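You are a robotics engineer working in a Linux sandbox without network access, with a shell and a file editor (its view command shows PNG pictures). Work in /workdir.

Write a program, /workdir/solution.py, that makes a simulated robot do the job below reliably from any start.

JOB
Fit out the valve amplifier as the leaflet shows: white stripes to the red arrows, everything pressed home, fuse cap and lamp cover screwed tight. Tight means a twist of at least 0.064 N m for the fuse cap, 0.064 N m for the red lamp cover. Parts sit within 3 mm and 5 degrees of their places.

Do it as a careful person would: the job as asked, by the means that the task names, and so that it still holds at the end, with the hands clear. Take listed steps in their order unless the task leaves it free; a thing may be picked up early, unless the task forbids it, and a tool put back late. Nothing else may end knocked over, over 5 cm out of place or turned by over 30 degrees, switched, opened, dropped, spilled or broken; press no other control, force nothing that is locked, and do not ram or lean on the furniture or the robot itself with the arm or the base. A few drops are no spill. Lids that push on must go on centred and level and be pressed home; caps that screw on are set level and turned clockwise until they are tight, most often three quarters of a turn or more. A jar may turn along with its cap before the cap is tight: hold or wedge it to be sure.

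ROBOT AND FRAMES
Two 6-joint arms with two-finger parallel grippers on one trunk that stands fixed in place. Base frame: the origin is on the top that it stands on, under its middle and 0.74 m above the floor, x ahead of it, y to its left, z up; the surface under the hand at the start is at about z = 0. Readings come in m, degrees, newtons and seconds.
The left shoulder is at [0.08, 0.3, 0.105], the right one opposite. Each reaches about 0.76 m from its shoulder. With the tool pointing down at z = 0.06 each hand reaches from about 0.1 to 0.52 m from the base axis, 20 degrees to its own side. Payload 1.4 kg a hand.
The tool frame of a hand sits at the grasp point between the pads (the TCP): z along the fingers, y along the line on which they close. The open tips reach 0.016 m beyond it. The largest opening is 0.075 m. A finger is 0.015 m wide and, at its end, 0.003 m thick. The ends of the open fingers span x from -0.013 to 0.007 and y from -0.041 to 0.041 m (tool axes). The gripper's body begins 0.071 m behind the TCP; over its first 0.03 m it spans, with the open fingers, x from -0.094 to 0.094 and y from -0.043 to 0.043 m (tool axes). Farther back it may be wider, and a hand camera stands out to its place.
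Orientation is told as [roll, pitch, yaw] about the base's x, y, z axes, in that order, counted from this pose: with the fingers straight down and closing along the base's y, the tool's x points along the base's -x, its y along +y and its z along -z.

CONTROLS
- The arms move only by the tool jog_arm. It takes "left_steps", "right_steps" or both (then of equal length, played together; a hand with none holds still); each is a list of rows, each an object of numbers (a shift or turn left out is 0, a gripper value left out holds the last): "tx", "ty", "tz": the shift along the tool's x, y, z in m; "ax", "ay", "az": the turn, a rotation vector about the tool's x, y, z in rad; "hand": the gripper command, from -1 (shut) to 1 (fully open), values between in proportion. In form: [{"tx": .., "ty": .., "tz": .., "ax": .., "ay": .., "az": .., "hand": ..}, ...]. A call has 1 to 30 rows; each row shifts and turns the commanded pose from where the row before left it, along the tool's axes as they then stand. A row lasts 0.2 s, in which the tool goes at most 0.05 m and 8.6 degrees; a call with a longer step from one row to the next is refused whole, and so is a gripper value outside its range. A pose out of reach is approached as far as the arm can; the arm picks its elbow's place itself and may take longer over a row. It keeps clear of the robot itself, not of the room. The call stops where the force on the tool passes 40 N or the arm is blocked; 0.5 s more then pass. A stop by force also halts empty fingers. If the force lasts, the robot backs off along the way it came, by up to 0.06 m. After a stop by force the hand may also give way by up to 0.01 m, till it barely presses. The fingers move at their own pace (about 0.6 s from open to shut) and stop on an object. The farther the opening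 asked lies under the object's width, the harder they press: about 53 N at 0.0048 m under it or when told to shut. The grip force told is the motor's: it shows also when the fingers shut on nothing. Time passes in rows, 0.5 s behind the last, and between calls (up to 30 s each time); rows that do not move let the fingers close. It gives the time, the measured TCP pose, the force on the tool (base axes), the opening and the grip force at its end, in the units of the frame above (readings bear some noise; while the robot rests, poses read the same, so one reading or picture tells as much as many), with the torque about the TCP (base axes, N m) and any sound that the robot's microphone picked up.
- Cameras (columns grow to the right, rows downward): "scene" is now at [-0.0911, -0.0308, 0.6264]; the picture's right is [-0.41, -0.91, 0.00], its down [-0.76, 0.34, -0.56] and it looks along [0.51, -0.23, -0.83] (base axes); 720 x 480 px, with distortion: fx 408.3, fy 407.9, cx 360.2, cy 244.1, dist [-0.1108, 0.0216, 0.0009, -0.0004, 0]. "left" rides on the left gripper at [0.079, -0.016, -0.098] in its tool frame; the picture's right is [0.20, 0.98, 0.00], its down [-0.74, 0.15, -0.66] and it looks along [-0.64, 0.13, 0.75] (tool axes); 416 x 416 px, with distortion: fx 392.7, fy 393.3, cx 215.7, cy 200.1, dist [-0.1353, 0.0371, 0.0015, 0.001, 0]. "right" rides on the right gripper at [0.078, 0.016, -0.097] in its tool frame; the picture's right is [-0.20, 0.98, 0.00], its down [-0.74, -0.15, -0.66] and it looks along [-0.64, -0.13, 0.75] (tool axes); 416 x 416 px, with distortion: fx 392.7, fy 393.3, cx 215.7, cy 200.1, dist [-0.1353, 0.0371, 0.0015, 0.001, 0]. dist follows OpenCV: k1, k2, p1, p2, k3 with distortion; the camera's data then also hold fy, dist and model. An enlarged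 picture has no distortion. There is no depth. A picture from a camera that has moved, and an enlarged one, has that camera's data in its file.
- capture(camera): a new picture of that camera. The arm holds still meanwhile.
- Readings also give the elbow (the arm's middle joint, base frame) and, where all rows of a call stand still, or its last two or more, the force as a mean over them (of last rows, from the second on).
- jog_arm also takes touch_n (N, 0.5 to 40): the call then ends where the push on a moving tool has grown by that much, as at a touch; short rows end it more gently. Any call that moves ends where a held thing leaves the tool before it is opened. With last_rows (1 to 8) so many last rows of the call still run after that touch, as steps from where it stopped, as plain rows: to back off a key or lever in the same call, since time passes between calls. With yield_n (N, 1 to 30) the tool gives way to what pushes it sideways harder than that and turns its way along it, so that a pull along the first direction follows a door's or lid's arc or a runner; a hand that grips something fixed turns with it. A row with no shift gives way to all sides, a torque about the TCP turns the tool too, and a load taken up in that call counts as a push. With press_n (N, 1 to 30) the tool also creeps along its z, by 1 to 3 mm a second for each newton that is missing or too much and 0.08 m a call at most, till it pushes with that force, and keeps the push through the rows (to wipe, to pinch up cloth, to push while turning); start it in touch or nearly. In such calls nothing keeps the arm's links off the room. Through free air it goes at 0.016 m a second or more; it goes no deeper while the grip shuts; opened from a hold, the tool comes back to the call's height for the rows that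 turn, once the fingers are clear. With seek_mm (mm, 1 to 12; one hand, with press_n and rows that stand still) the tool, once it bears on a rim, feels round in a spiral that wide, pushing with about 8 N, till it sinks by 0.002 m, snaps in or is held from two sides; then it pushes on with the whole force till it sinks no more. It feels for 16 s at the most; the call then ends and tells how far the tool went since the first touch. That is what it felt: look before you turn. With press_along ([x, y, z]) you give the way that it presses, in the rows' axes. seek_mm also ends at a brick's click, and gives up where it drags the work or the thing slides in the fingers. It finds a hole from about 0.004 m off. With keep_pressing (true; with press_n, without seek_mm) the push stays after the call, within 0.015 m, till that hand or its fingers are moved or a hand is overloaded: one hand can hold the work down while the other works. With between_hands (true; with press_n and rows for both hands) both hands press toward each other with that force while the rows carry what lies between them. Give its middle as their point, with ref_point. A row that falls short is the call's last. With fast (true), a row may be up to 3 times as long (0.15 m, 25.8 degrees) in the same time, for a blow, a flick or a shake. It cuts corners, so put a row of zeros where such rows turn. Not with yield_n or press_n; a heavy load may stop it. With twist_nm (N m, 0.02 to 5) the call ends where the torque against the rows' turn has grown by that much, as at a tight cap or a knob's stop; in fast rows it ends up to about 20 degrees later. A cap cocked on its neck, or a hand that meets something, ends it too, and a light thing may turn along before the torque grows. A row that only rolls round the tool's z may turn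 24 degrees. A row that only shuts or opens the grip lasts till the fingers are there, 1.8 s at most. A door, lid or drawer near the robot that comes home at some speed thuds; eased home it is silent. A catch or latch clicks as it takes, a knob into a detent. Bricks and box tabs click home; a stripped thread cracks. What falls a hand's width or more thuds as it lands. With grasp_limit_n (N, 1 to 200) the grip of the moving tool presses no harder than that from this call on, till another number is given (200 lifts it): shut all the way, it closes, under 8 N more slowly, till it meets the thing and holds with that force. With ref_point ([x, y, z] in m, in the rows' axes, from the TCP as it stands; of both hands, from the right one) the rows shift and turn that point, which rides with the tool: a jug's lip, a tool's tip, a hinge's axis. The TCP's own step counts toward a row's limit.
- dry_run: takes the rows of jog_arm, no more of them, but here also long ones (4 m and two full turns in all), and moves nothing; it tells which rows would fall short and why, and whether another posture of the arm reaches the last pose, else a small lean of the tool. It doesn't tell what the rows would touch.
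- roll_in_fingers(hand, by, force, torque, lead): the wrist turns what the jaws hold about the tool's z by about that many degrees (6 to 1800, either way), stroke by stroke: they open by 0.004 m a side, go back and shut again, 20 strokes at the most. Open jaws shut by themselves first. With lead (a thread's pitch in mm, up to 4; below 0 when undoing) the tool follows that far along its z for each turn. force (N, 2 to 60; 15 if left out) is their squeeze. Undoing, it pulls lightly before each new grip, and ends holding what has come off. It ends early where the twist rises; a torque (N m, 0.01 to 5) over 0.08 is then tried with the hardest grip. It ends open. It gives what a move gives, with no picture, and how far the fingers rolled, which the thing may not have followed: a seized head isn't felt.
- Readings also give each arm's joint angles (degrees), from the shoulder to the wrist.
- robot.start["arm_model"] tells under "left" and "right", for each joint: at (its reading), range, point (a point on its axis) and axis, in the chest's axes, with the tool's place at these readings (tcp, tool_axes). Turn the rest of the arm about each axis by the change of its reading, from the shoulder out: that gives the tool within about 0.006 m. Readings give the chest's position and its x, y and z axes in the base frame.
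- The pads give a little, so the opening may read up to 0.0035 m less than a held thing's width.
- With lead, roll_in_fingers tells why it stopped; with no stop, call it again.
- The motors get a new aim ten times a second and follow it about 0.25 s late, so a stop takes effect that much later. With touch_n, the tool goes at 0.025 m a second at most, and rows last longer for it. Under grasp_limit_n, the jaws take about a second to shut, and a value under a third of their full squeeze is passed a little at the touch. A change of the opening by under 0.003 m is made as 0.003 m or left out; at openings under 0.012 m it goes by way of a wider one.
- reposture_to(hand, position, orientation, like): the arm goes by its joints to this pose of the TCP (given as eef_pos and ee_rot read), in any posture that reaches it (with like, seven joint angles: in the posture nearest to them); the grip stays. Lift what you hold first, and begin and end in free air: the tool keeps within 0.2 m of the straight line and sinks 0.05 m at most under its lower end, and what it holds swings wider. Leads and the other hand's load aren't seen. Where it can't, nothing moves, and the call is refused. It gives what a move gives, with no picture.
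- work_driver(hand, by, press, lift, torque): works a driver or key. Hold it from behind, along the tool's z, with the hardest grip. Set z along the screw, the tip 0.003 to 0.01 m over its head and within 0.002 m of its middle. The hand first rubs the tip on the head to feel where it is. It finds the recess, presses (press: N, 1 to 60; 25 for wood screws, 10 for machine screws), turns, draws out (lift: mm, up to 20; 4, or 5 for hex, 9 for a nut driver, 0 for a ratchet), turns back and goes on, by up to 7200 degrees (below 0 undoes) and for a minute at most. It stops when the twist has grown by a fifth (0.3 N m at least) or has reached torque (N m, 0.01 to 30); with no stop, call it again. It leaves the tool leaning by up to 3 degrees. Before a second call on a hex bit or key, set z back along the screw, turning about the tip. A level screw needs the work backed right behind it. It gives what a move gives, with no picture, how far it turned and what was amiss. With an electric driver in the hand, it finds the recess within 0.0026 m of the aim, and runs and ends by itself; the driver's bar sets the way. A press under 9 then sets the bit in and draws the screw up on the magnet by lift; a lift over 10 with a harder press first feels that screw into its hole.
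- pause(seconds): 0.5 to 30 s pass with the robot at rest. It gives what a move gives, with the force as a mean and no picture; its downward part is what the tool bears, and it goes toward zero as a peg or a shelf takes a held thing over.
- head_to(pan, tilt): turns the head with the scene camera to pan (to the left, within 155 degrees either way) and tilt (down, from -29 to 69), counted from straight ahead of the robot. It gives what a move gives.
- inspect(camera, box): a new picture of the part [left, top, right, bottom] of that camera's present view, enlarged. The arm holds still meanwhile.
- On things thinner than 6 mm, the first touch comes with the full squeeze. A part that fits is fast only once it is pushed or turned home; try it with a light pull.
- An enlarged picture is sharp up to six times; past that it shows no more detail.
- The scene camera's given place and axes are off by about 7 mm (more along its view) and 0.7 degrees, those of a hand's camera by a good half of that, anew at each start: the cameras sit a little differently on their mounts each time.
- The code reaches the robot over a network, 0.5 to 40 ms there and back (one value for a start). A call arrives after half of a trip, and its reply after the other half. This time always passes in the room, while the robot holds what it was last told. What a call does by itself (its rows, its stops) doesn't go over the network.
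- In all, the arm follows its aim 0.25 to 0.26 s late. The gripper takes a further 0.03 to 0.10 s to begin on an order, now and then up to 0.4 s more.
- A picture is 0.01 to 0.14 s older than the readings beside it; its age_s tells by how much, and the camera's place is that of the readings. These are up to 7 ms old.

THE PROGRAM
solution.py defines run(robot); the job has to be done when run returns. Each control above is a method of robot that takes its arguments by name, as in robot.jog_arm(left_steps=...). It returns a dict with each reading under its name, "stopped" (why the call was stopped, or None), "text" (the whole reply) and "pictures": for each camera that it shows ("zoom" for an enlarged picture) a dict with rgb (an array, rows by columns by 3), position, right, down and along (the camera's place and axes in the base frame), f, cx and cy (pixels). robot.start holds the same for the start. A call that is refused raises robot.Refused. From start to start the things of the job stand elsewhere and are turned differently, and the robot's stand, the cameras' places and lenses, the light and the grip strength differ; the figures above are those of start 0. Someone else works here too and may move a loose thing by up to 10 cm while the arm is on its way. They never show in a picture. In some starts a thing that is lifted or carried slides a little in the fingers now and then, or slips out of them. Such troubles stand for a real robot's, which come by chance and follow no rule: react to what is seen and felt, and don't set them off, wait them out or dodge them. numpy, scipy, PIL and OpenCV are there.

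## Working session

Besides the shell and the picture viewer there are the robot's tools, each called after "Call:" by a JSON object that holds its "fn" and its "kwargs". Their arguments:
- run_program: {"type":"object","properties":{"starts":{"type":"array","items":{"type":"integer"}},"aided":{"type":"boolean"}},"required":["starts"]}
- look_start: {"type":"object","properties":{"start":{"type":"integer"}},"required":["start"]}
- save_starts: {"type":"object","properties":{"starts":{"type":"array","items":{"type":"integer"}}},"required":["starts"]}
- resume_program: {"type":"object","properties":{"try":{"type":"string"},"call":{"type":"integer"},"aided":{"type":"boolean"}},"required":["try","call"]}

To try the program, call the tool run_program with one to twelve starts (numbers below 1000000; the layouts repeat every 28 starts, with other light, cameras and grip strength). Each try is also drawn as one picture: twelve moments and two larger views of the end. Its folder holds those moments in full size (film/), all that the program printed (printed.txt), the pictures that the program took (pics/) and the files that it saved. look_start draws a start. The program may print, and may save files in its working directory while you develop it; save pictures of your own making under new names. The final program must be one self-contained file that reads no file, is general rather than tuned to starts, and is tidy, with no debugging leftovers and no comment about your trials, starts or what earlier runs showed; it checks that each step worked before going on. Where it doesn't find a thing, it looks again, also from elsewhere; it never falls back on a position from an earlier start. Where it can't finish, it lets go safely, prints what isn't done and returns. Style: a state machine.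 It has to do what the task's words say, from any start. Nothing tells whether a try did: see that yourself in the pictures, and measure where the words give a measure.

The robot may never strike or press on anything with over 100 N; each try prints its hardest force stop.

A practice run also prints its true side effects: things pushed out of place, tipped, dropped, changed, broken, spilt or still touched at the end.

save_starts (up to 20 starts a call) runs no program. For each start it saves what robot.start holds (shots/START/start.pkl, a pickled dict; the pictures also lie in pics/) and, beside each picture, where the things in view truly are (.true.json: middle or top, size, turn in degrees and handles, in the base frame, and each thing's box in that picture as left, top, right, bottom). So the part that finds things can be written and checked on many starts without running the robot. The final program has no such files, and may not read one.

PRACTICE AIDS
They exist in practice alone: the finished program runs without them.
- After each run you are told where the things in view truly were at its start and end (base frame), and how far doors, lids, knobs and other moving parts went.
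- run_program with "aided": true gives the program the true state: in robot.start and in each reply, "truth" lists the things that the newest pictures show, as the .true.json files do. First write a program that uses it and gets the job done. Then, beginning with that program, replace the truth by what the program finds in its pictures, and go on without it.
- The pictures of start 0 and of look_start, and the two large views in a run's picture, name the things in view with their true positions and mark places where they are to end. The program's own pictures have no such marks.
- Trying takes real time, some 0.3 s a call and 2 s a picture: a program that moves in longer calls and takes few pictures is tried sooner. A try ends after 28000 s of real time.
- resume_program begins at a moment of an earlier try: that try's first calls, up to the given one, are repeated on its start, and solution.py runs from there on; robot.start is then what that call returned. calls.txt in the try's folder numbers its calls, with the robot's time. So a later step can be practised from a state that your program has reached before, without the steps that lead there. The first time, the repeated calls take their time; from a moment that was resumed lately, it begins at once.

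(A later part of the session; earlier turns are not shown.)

```bash
cd /workdir; cat src/40_space.py; cat src/50_parts.py
```

```text
# ----------------------------------------------------------------------------
# Obstacles, the arm's own shape, and routes between postures
# ----------------------------------------------------------------------------

FAR, FLOOR_GIVE = 0.06, 0.002
TIP_Z, FINGER_EDGE_X = 0.016, 0.007


@dataclass
class Solid:
    """A box, or a cylinder round its z, given by the pose of its middle and its half sizes."""

    frame: np.ndarray
    half: np.ndarray
    is_round: bool = False

    def distance(self, points):
        local = abs((points - self.frame[:3, 3]) @ self.frame[:3, :3])
        if self.is_round:
            beyond = np.stack([np.hypot(local[..., 0], local[..., 1]), local[..., 2]], -1) - self.half[1:]
        else:
            beyond = local - self.half
        return np.linalg.norm(np.maximum(beyond, 0), axis=-1) + np.minimum(beyond.max(-1), 0)

    def corners(self):
        if self.is_round:
            outline = [(np.cos(a), np.sin(a), z) for a in np.arange(16) * np.pi / 8 for z in (-1, 1)]
        else:
            outline = list(itertools.product((-1, 1), repeat=3))
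        return apply(self.frame, outline * self.half)


def box(frame, low, high):
    return Solid(frame @ pose(place=np.add(low, high) / 2), np.subtract(high, low) / 2)


def cylinder(frame, radius, bottom, top, centre=(0.0, 0.0)):
    return Solid(frame @ pose(place=(*centre, (bottom + top) / 2)), np.array([radius, radius, (top - bottom) / 2]), True)


def rod(start, end, radius):
    return cylinder(along_axis(np.subtract(end, start), start), radius, 0, np.linalg.norm(np.subtract(end, start)))


def gaps(solids, centres, radii, floor=True):
    """The least distance, up to FAR, between the solids and each set of spheres."""
    flat, radii = centres.reshape(-1, 3), np.broadcast_to(radii, centres.shape[:-1]).ravel()
    least = np.minimum(flat[:, 2] - radii + FLOOR_GIVE, FAR) if floor else np.full(len(flat), FAR)
    x, y, z = np.ascontiguousarray(flat.T)
    low, high, reach = flat.min(0, initial=np.inf), flat.max(0, initial=-np.inf), radii + FAR
    for solid in solids:
        middle, extent = solid.frame[:3, 3], abs(solid.frame[:3, :3]) @ solid.half
        if np.all((middle + extent + 2 * FAR > low) & (middle - extent - 2 * FAR < high)):
            near = np.flatnonzero((abs(x - middle[0]) < extent[0] + reach) & (abs(y - middle[1]) < extent[1] + reach)
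                                  & (abs(z - middle[2]) < extent[2] + reach))
            least[near] = np.minimum(least[near], solid.distance(flat[near]) - radii[near])
    return least.reshape(centres.shape[:-1]).min(-1)


def finger_back(z):
    """How far the finger's slanted edge reaches along the tool's x."""
    return np.interp(z, (-0.058, -0.04, TIP_Z), (-0.095, -0.058, -0.007))


def finger_thickness(z):
    return np.interp(z, (-0.058, -0.02, TIP_Z), (0.028, 0.012, 0.003))


def hand_spheres(side, opening):
    """Spheres (x, y, z, radius) that fill the hand, in the tool's frame."""
    spheres = []
    for z in (0.0145, 0.008, 0.0, -0.01, -0.022, -0.036, -0.052):
        thickness = finger_thickness(z)
        radius = min(thickness / 2, 0.006)
        for x in np.linspace(FINGER_EDGE_X - radius, finger_back(z) + radius, 2 if z > 0 else 3 if z > -0.03 else 4):
            for out in {radius, thickness - radius}:
                spheres += [(x, sign * (opening / 2 + out), z, radius) for sign in (-1, 1)]
    spheres += [(x, y, -0.076, 0.016) for x in (-0.084, -0.059, -0.034, -0.009) for y in (-0.031, 0, 0.031)]
    spheres += [(-0.044, 0, z, 0.032) for z in (-0.11, -0.145)] + [(-0.085, 0, -0.102, 0.018)]
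    spheres += [(x, -0.016 * SIDES[side] * (x + 0.02) / 0.1, -0.122, 0.01) for x in (0.0, 0.025, 0.05)]
    return np.array(spheres + [(0.085, -0.016 * SIDES[side], -0.109, 0.022)])


LINK_SPHERES = [np.array(spheres) for spheres in (
    [(0, 0, 0.18, 0.048), (0, 0, UPPER_ARM, 0.06)],
    [(0.03, 0, 0.05, 0.058)] + [(x, 0, 0.06, 0.042) for x in (0.09, 0.15, 0.2)],
    [(0, 0, 0, 0.045), (0.05, 0, -0.02, 0.04), (0.06, 0, -0.065, 0.045), (0, 0, -WRIST_DROP, 0.036)])]
KEEP_OFF = [(rod(start, end, 0), distances) for start, end, distances in (
    ((0.06, 0.3, 0), (0.06, 0.3, 0.105), (0.139, 0, 0.082)), ((0.06, 0.22, -0.02), (0.06, 0.38, -0.02), (0.142, 0, 0.087)),
    ((0.06, -0.3, 0), (0.06, -0.3, 0.105), (0.139, 0, 0.082)), ((0.06, -0.22, -0.02), (0.06, -0.38, -0.02), (0.142, 0.163, 0.087)),
    ((0, 0, -0.1), (0, 0, 0), (0.147, 0, 0)), ((0, 0, 0.15), (-0.1, 0, 0.57), (0, 0.095, 0)))]


def arm_spheres(side, joints, on_tool):
    """Centres and radii of the spheres of the arm's links and of those that ride on the tool."""
    frames = link_frames(side, np.reshape(joints, (-1, 6)))
    sets = LINK_SPHERES + [on_tool]
    centres = [apply(frame, spheres[..., :3]) for frame, spheres in zip(frames[:3] + frames[-1:], sets)]
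    return np.concatenate(centres, -2), np.concatenate([spheres[..., 3].ravel()[:spheres.shape[-2]] for spheres in sets])


def own_arm_gaps(side, joints):
    """How far palm, knuckles and camera are from where the robot would stop them: near the upper arm, an arm's foot or the mast."""
    upper, *_, tool = link_frames(side, np.reshape(joints, (-1, 6)), TOLD_ROOTS)
    points = [(-0.035, 0, -0.055), (-0.01, 0, -0.08), (0.085, -0.016 * SIDES[side], -0.109)]
    least = rod((0, 0, 0), (0, 0, UPPER_ARM), 0).distance(apply(inverse(upper) @ tool, points)) - (0.11, 0, 0.062)
    points = apply(tool, points) * (1, SIDES[side], 1)
    for bar, keep_off in KEEP_OFF:
        least = np.minimum(least, bar.distance(points) - keep_off)
    return least.min(-1)


def arm_solids(side, joints):
    """The arm and its hand, without the fingers."""
    upper, fore, wrist, _, tool = link_frames(side, joints)
    lens = (0.085, -0.016 * SIDES[side], -0.109)
    return [rod(upper[:3, 3], fore[:3, 3], 0.045), rod(apply(fore, (-0.06, 0, 0.03)), apply(fore, (0.07, 0, 0.03)), 0.065),
            rod(apply(fore, (0, 0, 0.06)), wrist[:3, 3], 0.045), box(wrist, (-0.045, -0.045, -0.11), (0.105, 0.045, 0.045)),
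            box(tool, (-0.1, -0.047, -0.095), (0.008, 0.047, -0.058)), cylinder(tool, 0.033, -0.17, -0.09, (-0.044, 0)),
            rod(apply(tool, (-0.02, 0, -0.122)), apply(tool, lens), 0.009), box(tool @ pose(place=lens), [-0.02] * 3, [0.02] * 3)]


def idle_arm(side, joints):
    """The space that the other arm has to keep out of."""
    return [Solid(solid.frame, solid.half + 0.025, solid.is_round) for solid in arm_solids(side, joints)]


def finger_corners(tool, opening):
    """The corner points of each of the two fingers."""
    corners = np.array([(x, opening / 2 + out, z) for z in (TIP_Z, -0.04, -0.058)
                        for x, out in ((FINGER_EDGE_X, 0), (FINGER_EDGE_X, finger_thickness(z)), (finger_back(z), 0))])
    return [apply(tool, corners * (1, sign, 1)) for sign in (-1, 1)]


class Screens:
    """Convex bodies, given by their corners, that hide what is behind them."""

    def __init__(self, bodies):
        self.planes = [np.unique(ConvexHull(corners).equations.round(7), axis=0) for corners in bodies]
        self.middles = np.reshape([corners.mean(0) for corners in bodies], (-1, 3))
        self.radii = np.array([np.linalg.norm(corners - corners.mean(0), axis=1).max() for corners in bodies])

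    def hide(self, eye, points):
        rays = np.reshape(points, (-1, 3)) - eye
        hidden = np.zeros(len(rays), bool)
        if len(rays):
            way, distances = unit(rays.mean(0)), np.linalg.norm(self.middles - eye, axis=1)
            apart = np.arccos(np.clip(unit(self.middles - eye) @ way, -1, 1)) - np.arcsin(np.minimum(self.radii / distances, 1))
            for index in np.flatnonzero((apart < np.arccos(min((unit(rays) @ way).min(), 1))) | (distances < self.radii)):
                planes = self.planes[index]
                start, slope = planes[:, :3] @ eye + planes[:, 3], rays @ planes[:, :3].T
                if start.max() > 0 and not np.any((start > 0) & (start + slope.min(0) > 0)):
                    reach = -start / np.where(abs(slope) < 1e-12, 1e-12, slope)
                    hidden |= np.where(slope < 0, reach, 0).max(1) < np.where(slope >= 0, reach, 1).min(1).clip(max=0.995)
        return hidden.reshape(np.shape(points)[:-1])


def trunk_solids():
    solids = [cylinder(pose(), 0.056, -0.1, 0.03), rod((0, 0, 0), (-0.01, 0, 0.2), 0.035), rod((0, 0, 0.15), (-0.1, 0, 0.57), 0.035)]
    for root in (pose(place=arm_root(side) * (1, 1, 0)) for side in SIDES):
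        solids += [cylinder(root, 0.047, 0, 0.14), box(root, (-0.039, -0.104, -0.1), (0.039, 0.104, 0.002))]
    return solids


def sweep(start, end):
    """The size of a joint move, roughly in rows at the plain pace."""
    return np.max(abs(end - start) / (np.array([6, 6, 6.5, 8, 8, 8]) * DEG), axis=-1)


class Router:
    """Finds routes for one arm, with what rides on its tool, among solids."""

    ROOM, RANGE = 0.022, (JOINT_LOW + 7 * DEG, JOINT_HIGH - 7 * DEG)

    def __init__(self, side, solids, on_tool):
        self.side, self.solids, self.on_tool = side, solids, on_tool

    def all_gaps(self, joints):
        """How far the arm is from the solids, from losing its way, and from where the robot might stop it as too near to itself."""
        return np.array([gaps(self.solids, *arm_spheres(self.side, joints, self.on_tool)), wrist_room(joints), own_arm_gaps(self.side, joints)])

    def gaps(self, joints):
        """The least gap; nearness to the robot itself is no danger, and is made to count for little."""
        solid, wrist, own = self.all_gaps(joints)
        return np.min([solid, wrist, np.maximum(own, 0.0025 + 0.1 * own)], 0)

    def ways_out(self, joints):
        """Postures above this one and nearer to the shoulder."""
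        tool = tool_pose(self.side, joints)
        inward = unit((arm_root(self.side) - tool[:3, 3]) * (1, 1, 0))
        shifts = [UP * up + inward * back for up, back in ((0.03, 0), (0.07, 0), (0.12, 0), (0.07, 0.04), (0.13, 0.06), (0.19, 0.1))]
        found = joints_for(self.side, np.array([shifted(tool, shift) for shift in shifts + [-0.06 * tool[:3, 2]]]))
        raised = [joints - np.array([0, bend, 0, 0, 0, 0]) * DEG for bend in (8, 18, 32)]
        folded = [np.r_[joints[0], np.array([-20, 100, 60, 90]) * DEG, joints[5]]]
        return np.clip(np.concatenate([found[~np.isnan(found).any(1)], raised, folded]), *self.RANGE)

    def route(self, start, goal):
        """Postures from the start to the goal, joined by free straight joint moves."""
        ends = np.array([start, goal])
        end_gaps, end_places = self.all_gaps(ends)[:, None] - 0.0015, tool_pose(self.side, ends)[:, :3, 3]

        def is_free(first, second):
            joints = np.linspace(first, second, 2 + int(4 * sweep(first, second)))
            away = np.linalg.norm(tool_pose(self.side, joints)[:, None, :3, 3] - end_places, axis=-1)
            return np.all(self.all_gaps(joints) >= np.minimum(self.ROOM, (end_gaps + 0.2 * np.maximum(away - 0.02, 0)).min(-1)))

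        if is_free(start, goal):
            return ends
        nodes = np.concatenate([ends, self.ways_out(start), self.ways_out(goal)])
        chance = np.random.default_rng(0)
        blocked = np.zeros((2, 2), bool)
        for _ in range(4):
            blocked = np.pad(blocked, (0, len(nodes) - len(blocked)))
            lengths, checked = sweep(nodes[:, None], nodes) + 1, set()
            for _ in range(120):
                length, before = dijkstra(np.where(blocked, 0, lengths), indices=0, return_predecessors=True)
                if np.isinf(length[1]):
                    break
                chain = [1]
                while chain[-1]:
                    chain.append(before[chain[-1]])
                for edge in zip(chain, chain[1:]):
                    if edge not in checked and not is_free(*nodes[list(edge)]):
                        blocked[edge] = blocked[edge[::-1]] = True
                        break
                    checked.add(edge)
                else:
                    return nodes[chain[::-1]]
            more = np.clip(nodes[chance.integers(len(nodes), size=60)] + chance.normal(0, 14 * DEG, (60, 6)), *self.RANGE)
            nodes = np.concatenate([nodes, more[np.argsort(-self.gaps(more), kind="stable")[:12]]])
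        raise Trouble("no free route")

    def rows(self, route):
        """A posture for each row: quick in open space, slow near things, near the joints' ends, round corners and at both ends."""
        rows = []
        for first, second in zip(route, route[1:]):
            joints = np.linspace(first, second, 3 + int(4 * sweep(first, second)))
            tools = tool_pose(self.side, joints)
            steps = step_between(tools[:-1], tools[1:])
            pace = np.interp(minimum_filter1d(self.gaps(joints), 5)[1:], (0.005, 0.025, FAR), (0.45, 1.0, 2.0))
            pace = np.minimum(pace, np.interp(joint_margin(joints[1:]), (3 * DEG, 9 * DEG), (0.8, 2.0)))
            times = np.maximum(np.linalg.norm(steps[:, :3], axis=1) / 0.047, np.linalg.norm(steps[:, 3:], axis=1) / (9 * DEG))
            done = np.cumsum(times) - times / 2
            pace = np.minimum(pace, np.sqrt(0.25 + 1.2 * np.minimum(done, times.sum() - done)))
            clock = np.r_[0, np.cumsum(np.maximum(times / pace, 1e-6))]
            ticks = np.linspace(0, clock[-1], 1 + int(np.ceil(clock[-1])))[1:]
            rows += list(first + np.interp(ticks, clock, np.linspace(0, 1, len(clock)))[:, None] * (second - first))
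        return np.array(rows)


# ----------------------------------------------------------------------------
# The parts and the bench
# ----------------------------------------------------------------------------

@dataclass(eq=False)
class Kind:
    """A sort of part, round about its z, with the foot at z = 0. The tables are in mm.

    body:     (height, radius) along its outside
    look:     (height, radius, colour) along the surface that shows, each colour for the stretch up to there
    mark:     colour and height of the patch by which it is spotted
    holds:    the heights at which it can be pinched
    stripe:   the heights between which its white stripe lies
    """

    name: str
    count: int
    body: list
    look: list
    mark: tuple
    holds: tuple
    stripe: tuple = None

    def __post_init__(self):
        self.heights, self.radii = np.array(self.body).T * MM
        self.length, self.radius = self.heights[-1], self.radii.max()
        self.least = 0.42 if self.stripe else 0.5 if self.length > 0.05 else 0.55

    def radius_at(self, height):
        return np.interp(height, self.heights, self.radii)


def valve(name, count, colour, base_top, glass, plates, holds):
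    """A valve: pins, a striped base, and clear glass with grey plates and a silvered dome inside."""
    low, high, radius = plates
    top = glass[-1][0]
    look = [(2, 0, None), (2, 9.8, None), (14, 9.8, "grey" if colour == "black" else None), (14, 14, colour), (base_top, 14, colour),
< truncated lines 289-322 >
...KNOB, CAP, BULB, FUSE), (CAP, COVER)

FUSE_IN_STAND = Kind("fuse in its stand", 1, [(0, 9), (12, 9), (12.1, 3), (32, 3)],
                     [(0, 9, None), (12, 9, "dark"), (12, 4, "dark"), (12, 2.9, None), (26, 2.9, "pale"), (26, 3.1, None),
                      (32, 3.1, "grey"), (32, 0, "grey")], None, ())
FUSE_POST = Kind("fuse holder", 1, [(0, 9.5), (24, 6.6)],
                 [(0, 9.5, None), (17.5, 9.5, "black"), (17.5, 6.6, "black"), (23, 6.6, None), (24, 6.2, "steel"), (24, 3.5, "steel"),
                  (24, 0, "black")], None, ())
LAMP_POST = Kind("lamp holder", 1, [(0, 9.5), (12, 6.5)],
                 [(0, 9.5, None), (6, 9.5, "steel"), (6, 6.5, "steel"), (12, 6.5, "steel"), (12, 0, "steel")], None, ())
SOCKET = Kind("valve socket", 8, [(0, 15.8), (3.5, 15.8)], [], None, ())
SHAFT = Kind("knob shaft", 4, [(0, 5.5), (13, 3)], [], None, ())

STRIPE_ANGLES = np.arange(180) * 2 * DEG


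def resting_frame(foot, axis):
    """A frame for a part that has just been found: the raised stripe of a lying valve is mostly to one side."""
    return along_axis(axis, foot, (-1, 0, 0) if abs(axis[2]) > 0.8 else np.cross(UP, axis))


@dataclass(eq=False)
class Part:
    """A part; the x of its frame points to where its stripe is or most likely is.

    It is fitted if it is to stay in the seat that it is in.
    """

    kind: Kind
    frame: np.ndarray
    quality: float = 0.0
    seat: "Seat" = None
    fitted: bool = False
    oriented: bool = False
    examined: bool = False
    handled: bool = False
    safe: bool = False
    setbacks: int = 0
    shunned: list = field(default_factory=list)
    stripe_seen: bool = False
    no_stripe: np.ndarray = field(default_factory=lambda: np.zeros(len(STRIPE_ANGLES), bool))

    def point(self, height):
        return self.frame[:3, 3] + np.multiply.outer(height, self.frame[:3, 2])

    @property
    def middle(self):
        return self.point(self.kind.length / 2)

    @property
    def stands(self):
        return abs(self.frame[2, 2]) > 0.8

    @property
    def is_tipped(self):
        return self.stands and abs(self.frame[2, 2]) < np.cos(9 * DEG)

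    def move_to(self, foot, axis):
        """Takes a new pose and keeps the spin, unless the part is turned end for end."""
        if axis @ self.frame[:3, 2] > 0:
            self.frame = along_axis(axis, foot, self.frame[:3, 0])
        else:
            self.frame, self.stripe_seen, self.no_stripe = resting_frame(foot, axis), False, np.zeros_like(self.no_stripe)

    @property
    def sure(self):
        return self.handled or self.quality > self.kind.least

    @property
    def suspect(self):
        """Whether so many tries to take it have failed that it may not be there at all."""
        return not self.handled and self.setbacks >= 2

    @property
    def in_rack(self):
        return bool(self.kind.stripe) and self.stands and abs(self.frame[2, 3] - RACK_FOOT) < 0.006

    @property
    def in_stand(self):
        return self.kind is FUSE and self.stands and abs(self.frame[2, 3] - TRAY_TOP) < 0.003

    @property
    def depth(self):
        """How far it has to be drawn straight up to come free."""
        return self.seat.rim - self.seat.level + 0.011 if self.seat else 0.025 * (self.in_rack or self.in_stand)

    def dislike(self, side, joints):
        """A cost for postures near those in which something has gone wrong with this part."""
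        return sum(2.5 * np.exp(-(sweep(joints, bad) / 3) ** 2) for arm, bad in self.shunned if arm == side)

    def corners(self):
        return np.concatenate([solid.corners() for solid in self.solids()])

    def solids(self):
        kind = self.kind
        if kind.stripe:
            return [cylinder(self.frame, 0.0142, 0.002, 0.04), cylinder(self.frame, kind.radius, 0.028, kind.length)]
        return [cylinder(self.frame, kind.radius, 0, kind.length)]

    def spheres(self):
        """Spheres (x, y, z, radius) that fill the part, in its own frame."""
        kind, spheres = self.kind, []
        ball = min(kind.radius / 2, 0.006)
        for height in np.linspace(ball, kind.length - ball, 2 + int(kind.length / 0.022)):
            out = max(kind.radius_at(height) - ball, 0)
            spheres += [(out * x, out * y, height, ball) for x, y, _ in circle(6)]
        return np.array(spheres)


DECK_MIDDLE, DECK_HALF = (0.004, -0.002), (0.095, 0.19)
FUSE_HOLDER, LAMP_HOLDER = (-0.0637, -0.086), (-0.0637, -0.148)
RACK_HALF, RACK_TOP, RACK_FOOT = (0.124, 0.062), 0.022, 0.008
RACK_HOLES = [(x, y) for x in (-0.093, -0.031, 0.031, 0.093) for y in (-0.031, 0.031)]
TRAY_HALF, TRAY_TOP = (0.124, 0.07), 0.008
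FUSE_STANDS, STAND_TOP = [(-0.092, 0.04), (-0.092, -0.006)], 0.02
LEAFLET_LEAN, LEAFLET_HEIGHT, LEAFLET_HALF = 30 * DEG, 0.305, 0.21
MAT = (-0.405, -0.5), (0.375, 0.55)


def on_mat(site, points, border=0.0):
    flat = apply(inverse(site), points)[..., :2]
    return np.all((flat > np.add(MAT[0], border)) & (flat < np.subtract(MAT[1], border)), -1)


def beside(frame, half, points):
    """How far points lie beside a board."""
    return np.linalg.norm(np.maximum(abs(apply(inverse(frame), points)[..., :2]) - half, 0), axis=-1)


class Bench:
    """The chassis, what stands round it, and the parts that are known.

    The site is where the chassis was first seen. The deck counts as ground once a part has been lost.
    """

    def __init__(self, chassis):
        self.site, self.chassis, self.parts, self.has_lost = chassis, chassis, [], False
        self.rack, self.tray = chassis @ flat_pose(0.02, 0.288, 0), chassis @ flat_pose(0.02, -0.3, 0)
        self.leaflet = chassis @ flat_pose(0.18, -0.002, 0)

    @property
    def deck(self):
        return self.chassis @ flat_pose(*DECK_MIDDLE, 0)

    def move_chassis(self, chassis):
        """Takes a better pose of the chassis, and with it of what is so far only known by it."""
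        change, self.site, self.chassis = chassis @ inverse(self.site), chassis, chassis
        self.rack, self.tray, self.leaflet = change @ self.rack, change @ self.tray, change @ self.leaflet

    def push_chassis(self, chassis):
        """Takes the pose to which the chassis has been pushed, with all that is on it."""
        for part in self.parts:
            if beside(self.deck, DECK_HALF, part.middle) == 0 and part.middle[2] > DECK_Z:
                part.frame = chassis @ inverse(self.chassis) @ part.frame
        self.chassis = chassis

    def fixtures(self):
        """What both hides things and stands in the way."""
        chassis = self.chassis
        sheet = self.leaflet @ pose(axis_turn(1, LEAFLET_LEAN))
        return trunk_solids() + [
            box(self.deck, (-DECK_HALF[0], -DECK_HALF[1], -0.1), (*DECK_HALF, DECK_Z)),
            box(chassis, (0.042, -0.181, 0), (0.087, -0.093, 0.124)), box(chassis, (0.042, 0.131, 0), (0.091, 0.184, 0.105)),
            cylinder(chassis, 0.0095, 0, 0.075, FUSE_HOLDER), cylinder(chassis, 0.0066, 0, 0.081, FUSE_HOLDER),
            cylinder(chassis, 0.0095, 0, 0.0625, LAMP_HOLDER), cylinder(chassis, 0.0066, 0, 0.069, LAMP_HOLDER),
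            box(self.rack, (-RACK_HALF[0], -RACK_HALF[1], -0.1), (*RACK_HALF, RACK_TOP)),
            box(self.tray, (-TRAY_HALF[0], -TRAY_HALF[1], -0.1), (*TRAY_HALF, TRAY_TOP)),
            box(sheet, (0, -LEAFLET_HALF, 0), (0.004, LEAFLET_HALF, LEAFLET_HEIGHT)),
            cylinder(self.site, 0.095, -0.1, 0.03, (0.095, 0.505))]

    def obstacles(self, without=()):
        site = self.site
        room = [box(site, (-1, MAT[0][1] - 0.2, 0), (1, MAT[0][1] - 0.005, 1.5)), box(site, (MAT[1][0], -1, 0), (0.6, 1.5, 1.5)),
                box(self.leaflet, (0.06, -LEAFLET_HALF, 0), (0.2, LEAFLET_HALF, 0.1)),
                box(site, (0.1, 0.68, 0), (0.4, 1.2, 0.28)), cylinder(site, 0.06, 0, 0.075, (0.095, 0.505))]
        room += [cylinder(self.chassis, 0.003, 0, 0.069, shaft) for shaft in SHAFTS]
        room += [cylinder(self.tray, 0.009, 0, STAND_TOP, stand) for stand in FUSE_STANDS]
        return self.fixtures() + room + [solid for part in self.parts if part not in without for solid in part.solids()]

    def missing(self, kind):
        return sum(part.kind is kind and part.sure and not part.suspect for part in self.parts) < kind.count

    def loose(self, kind=None):
        return [part for part in self.parts if not part.fitted and kind in (None, part.kind)]

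    def part_in(self, seat):
        return next((part for part in self.parts if part.seat is seat), None)

    def move_rack(self, rack):
        for part in self.parts:
            if part.in_rack:
                part.frame = rack @ inverse(self.rack) @ part.frame
        self.rack = rack

    def ground(self, sight, pixels):
        """Where the rays of these pixels meet the ground."""
        places = sight.picture.on_level(pixels, 0.001)
        for frame, half, top in ((self.tray, TRAY_HALF, TRAY_TOP), (self.rack, RACK_HALF, RACK_TOP)):
            above = sight.picture.on_level(pixels, top + 0.001)
            inside = [np.all(abs(apply(inverse(frame), points)[:, :2]) < np.add(half, 0.002), 1) for points in (above, places)]
            places = np.where(np.any(inside, 0)[:, None], above, places)
        above = sight.picture.on_level(pixels, DECK_Z + 0.001)
        return np.where(self.has_lost & (beside(self.deck, DECK_HALF, above) == 0)[:, None], above, places)

    def ground_cells(self):
        """Points just above all the open ground."""
        cells = apply(self.site, level_grid(*np.transpose(MAT), 0.008, 0.015).reshape(-1, 3))
        cells[:, 2] += np.minimum(self.level_at(cells), DECK_Z if self.has_lost else RACK_TOP)
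        return cells[(gaps(self.fixtures(), cells[:, None], 0.005, floor=False) > 0) & (self.chance_of_parts(cells) > 0)]

    def chance_of_parts(self, points):
        """How likely a part is to be at these places: within an arm's reach, and hardly behind the leaflet."""
        reach = np.min([np.linalg.norm(points - arm_root(side), axis=1) for side in SIDES], 0)
        chance = (reach < 0.72) * on_mat(self.site, points, 0.015) * np.interp(points[:, 0], (0.03, 0.12), (0.0, 1.0))
        return chance * np.where(self.is_open(points), 1.0, 0.1)

    def is_open(self, points):
        """Whether these places lie over the mat, and not over the leaflet's foot."""
        flat = apply(inverse(self.leaflet), points)
        return on_mat(self.site, points) & ((flat[..., 0] < 0) | (abs(flat[..., 1]) > LEAFLET_HALF))

    def level_at(self, points):
        """The height of the mat, the tray, the rack or the deck at these places."""
        boards = ((self.tray, TRAY_HALF, TRAY_TOP), (self.rack, RACK_HALF, RACK_TOP), (self.deck, DECK_HALF, DECK_Z))
        return np.max([top * (beside(frame, half, points) == 0) for frame, half, top in boards], 0)

    def hole_near(self, point):
        """The bottom of the rack's nearest hole."""
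        holes = apply(self.rack, np.insert(RACK_HOLES, 2, RACK_FOOT, axis=1))
        return holes[np.argmin(np.linalg.norm(holes - point, axis=1))]

    def stood(self, kind, place, upright=True):
        """The foot and axis of a part that stands at that place."""
        ground = self.level_at(place)
        ground = RACK_FOOT if kind.stripe and upright and ground == RACK_TOP else ground
        return np.array([*place[:2], ground if upright else ground + kind.length]), UP if upright else -UP

    def rested(self, part, way=1):
        """The foot and axis with which a part rests that is about as it is thought to be, or else the other way round."""
        axis = way * part.frame[:3, 2]
        if part.seat or part.is_tipped:
            return part.frame[:3, 3], axis if part.is_tipped else UP
        return self.stood(part.kind, part.middle, axis[2] > 0) if part.stands else self.laid(part.kind, part.middle, heading(axis))

    def laid(self, kind, middles, headings):
        """Feet and axes of a part that has come to lie at these places, maybe with one end up on the tray."""
        level = np.stack([np.cos(headings), np.sin(headings), 0 * headings], -1)
        along = np.union1d(kind.heights, np.linspace(0, kind.length, 9)) - kind.length / 2
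        radii = kind.radius_at(along + kind.length / 2)
        off = beside(self.tray, TRAY_HALF, middles[..., None, :] + along[:, None] * level[..., None, :])
        on_tray = np.where(off < radii, TRAY_TOP + np.sqrt(np.maximum(radii ** 2 - off ** 2, 0)), 0)
        ground = self.level_at(middles)[..., None]
        least = np.maximum(radii + ground * (ground > TRAY_TOP), on_tray)
        rises = np.arange(-12, 13) * DEG * (1 if kind.length > 0.03 else 0.42)
        middle_z = (least[..., None, :] - rises[:, None] * along).max(-1)
        rise = rises[np.argmin(middle_z + 1e-4 * abs(rises), -1)]
        axes = unit(level + rise[..., None] * UP)
        return middles * (1, 1, 0) + middle_z.min(-1)[..., None] * UP - axes * kind.length / 2, axes


@dataclass(eq=False)
class Seat:
    """A place on the chassis, in the leaflet's step.

    A part's foot has to pass the ledges, of which the first is the rim, finds its way in from as far off as the play,
    and is let go at the level, from where it may still drop. The camera sees both best when the foot is
    as high as the view over the rim. Where there is a slide, the part is slid in aslant from so far off;
    it is below zero if the part has the hole.
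    """

    step: int
    kind: Kind
    place: tuple
    ledges: tuple
    level: float
    play: float
    snaps: bool = False
    holder: Kind = None
    view: float = 0.012
    drop: float = 0.0
    slide: float = 0.0
    slant: float = 12 * DEG
    done: bool = False
    redone: bool = False
    setbacks: int = 0

    @property
    def rim(self):
        return self.ledges[0]

    @property
    def lift(self):
        return self.rim - self.level + self.view

    def frame(self, chassis):
        return chassis @ flat_pose(*self.place, np.pi, self.level)


def leaflet_seats():
    sockets = [(2, TALL, BACK_SOCKETS[0]), (2, TALL, BACK_SOCKETS[1]), (2, RECTIFIER, BACK_SOCKETS[2])]
    sockets += [(3, CAPACITOR, place) for place in FRONT_SOCKETS[3:]] + [(4, SHORT, place) for place in FRONT_SOCKETS[:3]]
    seats = [Seat(step, kind, place, (SOCKET_Z,), 0.045, 0.0013, True, SOCKET) for step, kind, place in sockets]
    seats += [Seat(5, SHIELD, place, (0.045 + SHORT.length, 0.078, SOCKET_Z), 0.055, 0.0013, True) for place in FRONT_SOCKETS[:3]]
    seats += [Seat(6, FUSE, FUSE_HOLDER, (0.081,), 0.063, 0.0005, holder=FUSE_POST, view=0.018, drop=0.006, slide=0.0022),
              Seat(6, BULB, LAMP_HOLDER, (0.069,), 0.06, 0.0007, holder=LAMP_POST, view=0.022, drop=0.003, slide=0.0022),
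              Seat(7, CAP, FUSE_HOLDER, (0.089, 0.0805), 0.078, 0.0007, holder=FUSE_POST, view=0.018),
              Seat(7, COVER, LAMP_HOLDER, (0.083, 0.07), 0.066, 0.0007, holder=LAMP_POST, view=0.018)]
    return seats + [Seat(8, KNOB, place, (0.069,), 0.059, 0.001, True, SHAFT, slide=-0.0022) for place in SHAFTS]
```

```bash
cd /workdir; cat dev/rec.py; cat /tmp/w/sub.py; sed -n 1,60p src/10_geometry.py
```

```text
from data import *
KIND={k.name:k for k in KINDS+[FUSE_POST,LAMP_POST]}
def recs(pattern,tags=None,kinds=None):
    out=[]
    for f in sorted(glob.glob('/workdir/runs/'+pattern+'/m/*.pkl')):
        d=pickle.load(open(f,'rb'))
        if (tags and d['tag'] not in tags) or (kinds and not any(k in d['kind'] for k in kinds)): continue
        d['p']=thaw(d['pic']); d['name']=f.split('/')[3].replace('start','')+'#'+f[-7:-4]; out.append(d)
    return out
def bench_for(d):
    TRUE_ROOTS.update(d.get('roots',TOLD_ROOTS))
    B=Bench(d['chassis']); B.rack,B.tray,B.leaflet=d['rack'],d['tray'],d['leaflet']; B.parts=[Part(KIND[n],f,quality=q,fitted=x) for n,f,q,x in d['parts']]; return B
def sight_for(d,B=None):
    B=B or bench_for(d); return Sight(d['p'],d['gains'],Screens(bodies_for(d,B,d['p'].camera)+[s.corners() for p in B.parts if p.sure for s in p.solids()]))
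def unroll(p,frame,zr,half,res=.00008):
    """picture resampled on the plane through the axis that faces the camera"""
    F=along_axis(frame[:3,2],frame[:3,3],p.frame[:3,3]-frame[:3,3])
    z,y=np.meshgrid(np.arange(*zr,res),np.arange(-half,half,res))
    return np.ascontiguousarray(sample(p.rgb,p.project(apply(F,np.stack([0*y,y,z],-1))))[...,::-1])
def overlay(d,kind,frame,s,size=460,text=''):
    p=d['p']; loc,_=CONTOURS[kind].edges(apply(inverse(frame),p.frame[:3,3]),max(kind.radius/MM/14,.4)); P=apply(frame,loc); ok=s.sees(P); px=p.project(P[ok] if ok.any() else P)
    c=(px.min(0)+px.max(0))/2; k=size/(np.ptp(px,axis=0).max()*1.15+10); M=np.array([[k,0,size/2-k*c[0]],[0,k,size/2-k*c[1]]])
    im=cv2.warpAffine(p.rgb[...,::-1].copy(),M,(size,size),flags=cv2.INTER_CUBIC); im=(255*(im/255)**.75).astype(np.uint8)
    for x in (px-c)*k+size/2: cv2.circle(im,tuple(np.round(x*16).astype(int)),12,(0,255,0),-1,cv2.LINE_AA,4)
    cv2.putText(im,d['name']+' '+text,(3,14),0,.45,(0,255,255)); return im
def shape_of(d):
    k=KIND[d['kind']]; return FUSE_IN_STAND if k is FUSE and abs(d['frame'][2,3]-TRAY_TOP)<.003 and d['tag']!='hand' else k
def sub(f,a,b,n=1):
    f='/workdir/src/'+f.replace('.py','')+'.py' if '/' not in f else f
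    s=open(f).read(); assert s.count(a)>=1,(f,a); assert n==0 or s.count(a)==1,('many',f,a); open(f,'w').write(s.replace(a,b))
def between(f,a,z,b):
    """replace from a up to (not including) z"""
    f='/workdir/src/'+f.replace('.py','')+'.py' if '/' not in f else f
    s=open(f).read(); assert s.count(a)==1,(f,a,s.count(a)); i=s.index(a); j=s.index(z,i+1) if z else len(s); open(f,'w').write(s[:i]+b+s[j:])
"""Fits out the valve amplifier in the order of its leaflet."""
import enum
import functools
import itertools
from dataclasses import dataclass, field

import cv2
import numpy as np
from scipy.ndimage import minimum_filter1d
from scipy.sparse.csgraph import dijkstra
from scipy.spatial import ConvexHull
from scipy.spatial.transform import Rotation

# ----------------------------------------------------------------------------
# Geometry and kinematics (metres and radians; poses are 4 x 4 matrices)
# ----------------------------------------------------------------------------

DEG, MM = np.pi / 180, 0.001
UP = np.array([0.0, 0.0, 1.0])
TOOL_DOWN = np.diag([-1.0, 1.0, -1.0])
SIDES = {"left": 1, "right": -1}
JOINT_LOW = np.array([-148, -88, 2, -88, 2, -118]) * DEG
JOINT_HIGH = np.array([173, 118, 175, 88, 178, 118]) * DEG
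SHOULDER_OFFSET, UPPER_ARM, FOREARM, WRIST_DROP = 0.02, 0.264, (0.245, 0.0, 0.06), 0.074
WRIST_TO_TCP = np.array([-0.044, 0.0, -0.1663])


class Trouble(Exception):
    """A step has not worked."""


class Astray(Trouble):
    """An arm has not kept to its way."""


class Mistaken(Trouble):
    """A part is not where or as it was thought to be."""


class Stuck(Trouble):
    """A part has held against a pull and been let go."""


def axis_turn(axis, angle):
    """Rotation matrices about the x, y or z axis (0, 1, 2) for one angle or an array of them."""
    angle = np.asarray(angle, float)
    i, j = (axis + 1) % 3, (axis + 2) % 3
    turn = np.zeros(angle.shape + (3, 3))
    turn[..., axis, axis] = 1
    turn[..., i, i] = turn[..., j, j] = np.cos(angle)
    turn[..., j, i] = np.sin(angle)
    turn[..., i, j] = -turn[..., j, i]
    return turn


def pose(turn=np.eye(3), place=(0.0, 0.0, 0.0)):
    turn, place = np.asarray(turn), np.asarray(place)
    result = np.zeros(np.broadcast_shapes(turn.shape[:-2], place.shape[:-1]) + (4, 4))
    result[..., :3, :3], result[..., :3, 3], result[..., 3, 3] = turn, place, 1
    return result
```

```bash
cd /workdir; cat dev/wrap.py; cat dev/w_all.py; cat dev/w_sub.py; cat build.sh
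```

```text
"""Dev harness: logs states, saves annotated pictures and a record of looks."""
import sys,time,pickle,warnings,traceback,os; sys.path.insert(0,'/workdir/dev'); warnings.simplefilter('ignore')
import sol
from sol import *
np.set_printoptions(precision=1,suppress=True,linewidth=220)
_f=open('log.txt','w'); _t=time.time(); J=[None]; TR=[[]]; TC=[None]; N=[0]; LIMIT=[1500]
def L(*a): print('%4.0f'%(J[0].rig.reply['clock'] if J[0] else 0),*a,file=_f,flush=True)
def extra(r): return ' | '.join(l for l in r['text'].split('\n') if not l.startswith(('left_','right_','chest','head','clock','left joints','right joints','truth')))
def around(obj,name,after=None,before=None):
    f=getattr(obj,name)
    def g(*a,**k):
        s=before(*a,**k) if before else None
        r=f(*a,**k)
        if after: after(r,s,*a,**k)
        return r
    setattr(obj,name,g)
def ch(p): return apply(inverse(J[0].bench.chassis),p)*1000
def truth_of(part):
    if TC[0] is None or J[0].bench is None: return None
    G=J[0].bench.chassis@inverse(TC[0]); T=[(apply(G,t['centre']),t) for t in TR[0] if t['name']==part.kind.name and 'centre' in t]
    if not T: return None
    c,t=min(T,key=lambda e:np.linalg.norm(e[0]-part.middle)); return c,wrap(t.get('yaw',0)*DEG+heading(G[:3,0])),t.get('tilt')
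def vs(part):
    t=truth_of(part)
    return '' if t is None else 'err %s tyaw %.0f/%.0f ttilt %s'%((part.middle-t[0])*1000,t[1]/DEG,heading(part.frame[:3,0 if part.stands else 2])/DEG,t[2])
def line(im,p,pts,col,closed=False):
    px=p.project(pts)
    if px.min()>-3000: cv2.polylines(im,[np.round((px*2+.5)*16).astype(np.int32)],closed,col,1,cv2.LINE_AA,4)
def outline(im,p,kind,frame,col):
    for h in (0,kind.length) if not kind.stripe else (.002,.014,.033,kind.length):
        line(im,p,apply(frame,kind.radius_at(h)*circle(24)+h*UP),col,True)
    if kind.stripe: line(im,p,apply(frame,[(.0143,0,.012),(.0143,0,.016)]),(0,0,255))
def shot(tag,sight,part,**k):
    N[0]+=1; p=sight.picture; im=cv2.resize(p.rgb[...,::-1].copy(),None,fx=2,fy=2,interpolation=cv2.INTER_CUBIC)
    outline(im,p,part.kind,part.frame,(0,255,0)); cv2.putText(im,'%d %s %s'%(N[0],tag,part.kind.name),(5,22),0,.7,(0,255,255),2)
    os.makedirs('m',exist_ok=True); cv2.imwrite('m/%03d.jpg'%N[0],im); rig=J[0].rig; B=J[0].bench
    d=dict(p.__dict__); d['rgb']=cv2.imencode('.png',p.rgb)[1]
    pickle.dump(dict(roots=dict(TRUE_ROOTS),tag=tag,pic=d,kind=part.kind.name,frame=part.frame,truth=truth_of(part),gains=J[0].eyes.gains[p.camera],joints={s:rig.joints(s) for s in SIDES},width={s:rig.width(s) for s in SIDES},
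      chassis=B.chassis,rack=B.rack,tray=B.tray,leaflet=B.leaflet,parts=[(q.kind.name,q.frame,q.quality,q.fitted) for q in B.parts if q is not part],**k),open('m/%03d.pkl'%N[0],'wb'))
    return '#%d'%N[0]
def harness(robot,steps=None,kinds=None):
    job=Job(robot); J[0]=job; rig=job.rig
    if steps:
        for s in job.seats: s.done=s.step not in steps or bool(kinds and s.kind not in kinds)
    FO=lambda side:np.array(rig.reply[side+'_contact_force'])
    def jogged(side,joints,*a,**k): Q['jog']=np.reshape(joints,(-1,6))
    around(rig,'jog',before=jogged)
    def called(r,s,control,**k):
        if 'truth' in r and control in('capture','inspect'):
            TR[0]=r['truth']
            for t in r['truth']:
                if t['name']=='amplifier chassis': TC[0]=flat_pose(*t['centre'][:2],(t['yaw']+90)*DEG)@pose(place=(-.0045,.002,0))
        if r.get('stopped') or 'heard' in r['text'] or 'out of reach' in r['text']: L('   !',control,extra(r)[:300])
        if 'out of reach' in r['text'] and control=='jog_arm': L('     rows',np.round(Q['jog'][::3]/DEG).astype(int).tolist())
    around(rig,'call',called)
    for st in State:
        if st is State.DONE: continue
        def make(st,f):
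            def g():
                t=time.process_time()
                if rig.reply['clock']>LIMIT[0] and st is State.CHOOSE: L('TIME LIMIT'); return State.FINISH
                if rig.reply['clock']>LIMIT[0]+150: raise RuntimeError('time limit')
                try: r=f()
                except Trouble as e: L('TROUBLE in',st.value,':',e); raise
                B=job.bench; x=''
                if st in(State.SURVEY,State.SEARCH): x=str([k.name for k in KINDS if B.missing(k)])+' unseen %d'%len(job.eyes.unseen)
                if st is State.CHOOSE and r is State.APPROACH: x='=== %s at %s stands %d may_seat %d cost %.1f %s'%(job.part.kind.name,ch(job.part.middle),job.part.stands,job.may_seat,job.pick.cost,job.pick.side)
                if st is State.CARRY: x='-> %s %s'%('SEAT' if isinstance(job.place,Seat) else 'hole' if isinstance(job.place,Hole) else 'stand' if job.frame[2,2]>.8 else 'lay',ch(job.frame[:3,3]))+' toolz %s'%(rig.tool(job.arms.side)[:3,2]*100)
                L(st.value,'cpu %.1f'%(time.process_time()-t),x); return r
            return g
        setattr(job,st.value,make(st,getattr(job,st.value)))
    def refitted(r,s,sight,bench,part,*a):
        if sight.picture.camera!='scene' and part is job.part: L('   check',shot('check',sight,part,prior=s),'q %.2f'%r,'moved',(part.frame[:3,3]-s[:3,3])*1000,'stripe',int(part.stripe_seen),'or',int(part.oriented),vs(part))
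    around(sol,'refit',refitted,lambda sight,bench,part,*a:part.frame.copy())
    Q={}
    _fs=sol.find_stripe
    def held(r,s,sight,part,tool):
        Q.update(held=r)
        if r<.5*part.kind.least: L('   MISTAKEN',shot('hand',sight,part,prior=part.frame,level=None),'q %.2f'%r,vs(part))
    around(sol,'fit_held',held); around(sol,'find_stripe',lambda r,s,*a:Q.update(stripe=r))
    around(Eyes,'register',lambda r,s,*a:Q.update(reg=r))
    around(Bench,'push_chassis',None,lambda b,c:L('   CHASSIS PUSHED',step_between(b.chassis,c)*1000))
    around(Eyes,'give_up',lambda r,s,e,part:L('   GIVE UP',part.kind.name,ch(part.middle)))
    around(rig.calibration,'take_in_level',lambda r,s,p,point,level:L('   level %.1f'%((point[2]-level)*1000),'->',(apply(r,point)-point)*1000))
    def looked(r,s,eyes,target=None,level=None):
        part=eyes.arms.held; d=step_between(s,eyes.arms.grip)
        L('   inhand',shot('hand',r,part,prior=rig.tool(eyes.arms.side)@s,level=level),'q %.2f'%Q['held'],'reg',Q['reg'],'stripe',int(Q.get('stripe',0)),'d',d[:3]*1000,d[3:]/DEG,'foot',ch(part.frame[:3,3]),vs(part))
    around(Eyes,'look_in_hand',looked,lambda eyes,*a,**k:eyes.arms.grip.copy())
    around(Eyes,'find_holder',lambda r,s,eyes,sight,kind,place:L('   holder',ch(r),'d',(r-place)*1000))
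    around(sol,'rack_holes',lambda r,s,*a:Q.update(holes=len(r[0])))
    def racked(r,s,eyes,sight,doubt):
        B=job.bench; c=sight.picture.camera; d=(sight.picture.frame@inverse(s[1]))
        L('   rack',c,'n',Q['holes'],r,'el %.0f'%(np.arcsin(-sight.picture.frame[2,2])/DEG),'d',(B.rack[:2,3]-s[0][:2,3])*1000,'%.1f'%(heading((inverse(s[0])@B.rack)[:3,0])/DEG),'cam moved',(apply(d,B.rack[:3,3])-B.rack[:3,3])*1000,Rotation.from_matrix(d[:3,:3]).as_rotvec()/DEG)
    around(Eyes,'find_rack',racked,lambda eyes,sight,doubt:(job.bench.rack.copy(),sight.picture.frame.copy()))
    around(rig,'push',lambda r,s,side,point,force:L('   push',force,'foot',ch(apply(rig.tool(side),point)),'F',FO(side)))
    around(sol,'pinched',None,lambda *a:sys._getframe(2).f_code.co_name=='take' and L('   take w %.1f'%(rig.width(job.pick.side)*1000),'miss',(rig.tool(job.pick.side)-job.pick.tool)[:3,3]*1000,'F',FO(job.pick.side),'toolz',job.pick.tool[:3,2]*100,'lean %.0f'%(np.arccos(-job.pick.tool[:3,2]@job.part.frame[:3,2])/DEG)))
    around(Hands,'settle_at',lambda r,s,h,tool,*a:rig.reply['clock']-s>2.4 and L('   settled in %.1f s'%(rig.reply['clock']-s),(rig.tool(job.arms.side)-tool)[:3,3]*1000),lambda *a:rig.reply['clock'])
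    around(sol,'fit_near',lambda r,s,sight,*a:Q.update(near=r,sight=sight))
    def tipped(r,s,sight,kind,frame):
        if sys._getframe(2).f_code.co_name=='find_seated':
            L('   tipped fit q %.2f tilt %.0f (plain %.2f)'%(r[1],np.arccos(abs(r[0][2,2]))/DEG,s[1])); Q['near']=r if r[1]>max(s[1]+.15,kind.least) else s
        elif r[1]>kind.least+.1: L('   tipped loose',kind.name,'q %.2f tilt %.0f'%(r[1],np.arccos(abs(r[0][2,2]))/DEG),ch(r[0][:3,3]))
    around(sol,'fit_tipped',tipped,lambda *a:Q.get('near'))
    def confirmed(r,s,eyes,part):
        f,m=Q['near']; x=''; p=Part(part.kind,f.copy())
        if part.kind.stripe: x='stripe %d %.1f'%(_fs(Q['sight'],p),wrap(heading(p.frame[:3,0])-heading(job.bench.chassis[:3,0])-np.pi)/DEG)
        t=truth_of(part)
        if t and part.kind.stripe: x+=' TRUEYAW %.1f'%(wrap(t[1]-heading(job.bench.chassis[:3,0]))/DEG)
        L('   CONFIRM',shot('confirm',Q['sight'],p,prior=part.frame),part.kind.name,'q %.2f'%m,'d',(f[:3,3]-part.frame[:3,3])*1000,'tilt %.1f'%(np.arccos(f[2,2])/DEG),vs(part),x)
    around(Eyes,'find_seated',confirmed)
    foot=lambda:ch(apply(rig.tool(job.arms.side),job.arms.grip[:3,3]))
    around(Hands,'slide_in',lambda r,s,h,place,frame,way:L('   slide',way,'->',r,'foot',foot(),'aim',ch(frame[:3,3])))
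    around(Hands,'lower_in',lambda r,s,h,place,frame,slack:L('   lower ->',r,'foot',foot(),'aim',ch(frame[:3,3])))
    around(Hands,'touch_rim',lambda r,s,h,place,frame:L('   touch_rim ->',r,'foot',foot(),'aim',ch(frame[:3,3])))
    around(Hands,'stir',None,lambda h,frame,height,radius:L('   stir %.1f from'%(radius*1000),foot(),'F',FO(job.arms.side)))
    around(Descent,'hover_at',lambda r,s,d,*a:L('   hover miss',d.miss()*1000))
    around(rig,'twist',lambda r,s,side:L('   twist %.2f'%r,'w %.1f'%(rig.width(side)*1000),'z %.1f'%(rig.tool(side)[2,3]*1000),'F',FO(side)))
    around(rig,'would_reach',lambda r,s,side,tool:r or L('   would not reach',side,own_arm_gaps(side,joints_for(side,tool))*1000))
    return job
def go(job):
    try: job.run()
    except Exception: L(traceback.format_exc()); print('CRASH')
    import resource; L('END real %.0f cpu %.0f rss %d'%(time.time()-_t,time.process_time(),resource.getrusage(0).ru_maxrss//1024))
def inject(job,what,kinds):
    """practice-only faults: what in unseen/stripe/drop/dropmat/dropin"""
    left={k:2 if what=='unseen' else 1 for k in kinds}; rig=job.rig
    def due():
        if job.part and left.get(job.part.kind,0)>0: left[job.part.kind]-=1; L('INJECT',what); return True
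    def drop():
        s=job.arms.side; rig.set_fingers(s,rig.width(s)+.012); rig.call('pause',seconds=1); rig.glide(s,shifted(rig.tool(s),.03*UP)); rig.set_fingers(s,0)
    if what in('unseen','stripe'):
        f=Eyes.find_seated
        def g(e,part):
            r=f(e,part)
            if what=='unseen': return None if due() else r
            if r and r.stripe_seen and rig.latches()>0 and due(): r.frame=r.frame@spun(6*DEG)
            return r
        Eyes.find_seated=g
    elif what=='dropin': around(Hands,'press_home',None,lambda *a:due() and (drop(),job.hands.make_sure_of_hold()))
    elif what=='drop': around(Hands,'insert',None,lambda *a:due() and drop())
    elif what=='dropmat': around(job,'carry',None,lambda *a:due() and (drop(),job.hands.make_sure_of_hold()))
import sys; sys.path.insert(0,'/workdir/dev')
from wrap import *
SUB={}
def run(robot):
    n=int(os.getcwd().split('start')[-1])
    sol.MOST_SETBACKS=12 if n in SUB else 25; LIMIT[0]=420 if n in SUB else 3300
    go(harness(robot,steps=SUB.get(n)))
import sys; sys.path.insert(0,'/workdir/dev')
from wrap import *
SUB={37:[8],31:[6,7]}
def run(robot):
    n=int(os.getcwd().split('start')[-1])
    sol.MOST_SETBACKS=8; LIMIT[0]=330
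    go(harness(robot,steps=SUB.get(n)))
#!/bin/bash
# build.sh            -> pure solution.py ;  build.sh dev/xxx.py -> dev wrapper as solution.py
cd /workdir; cat src/*.py > dev/sol.py
if [ -n "$1" ]; then cp $1 solution.py; else cp dev/sol.py solution.py; fi
```

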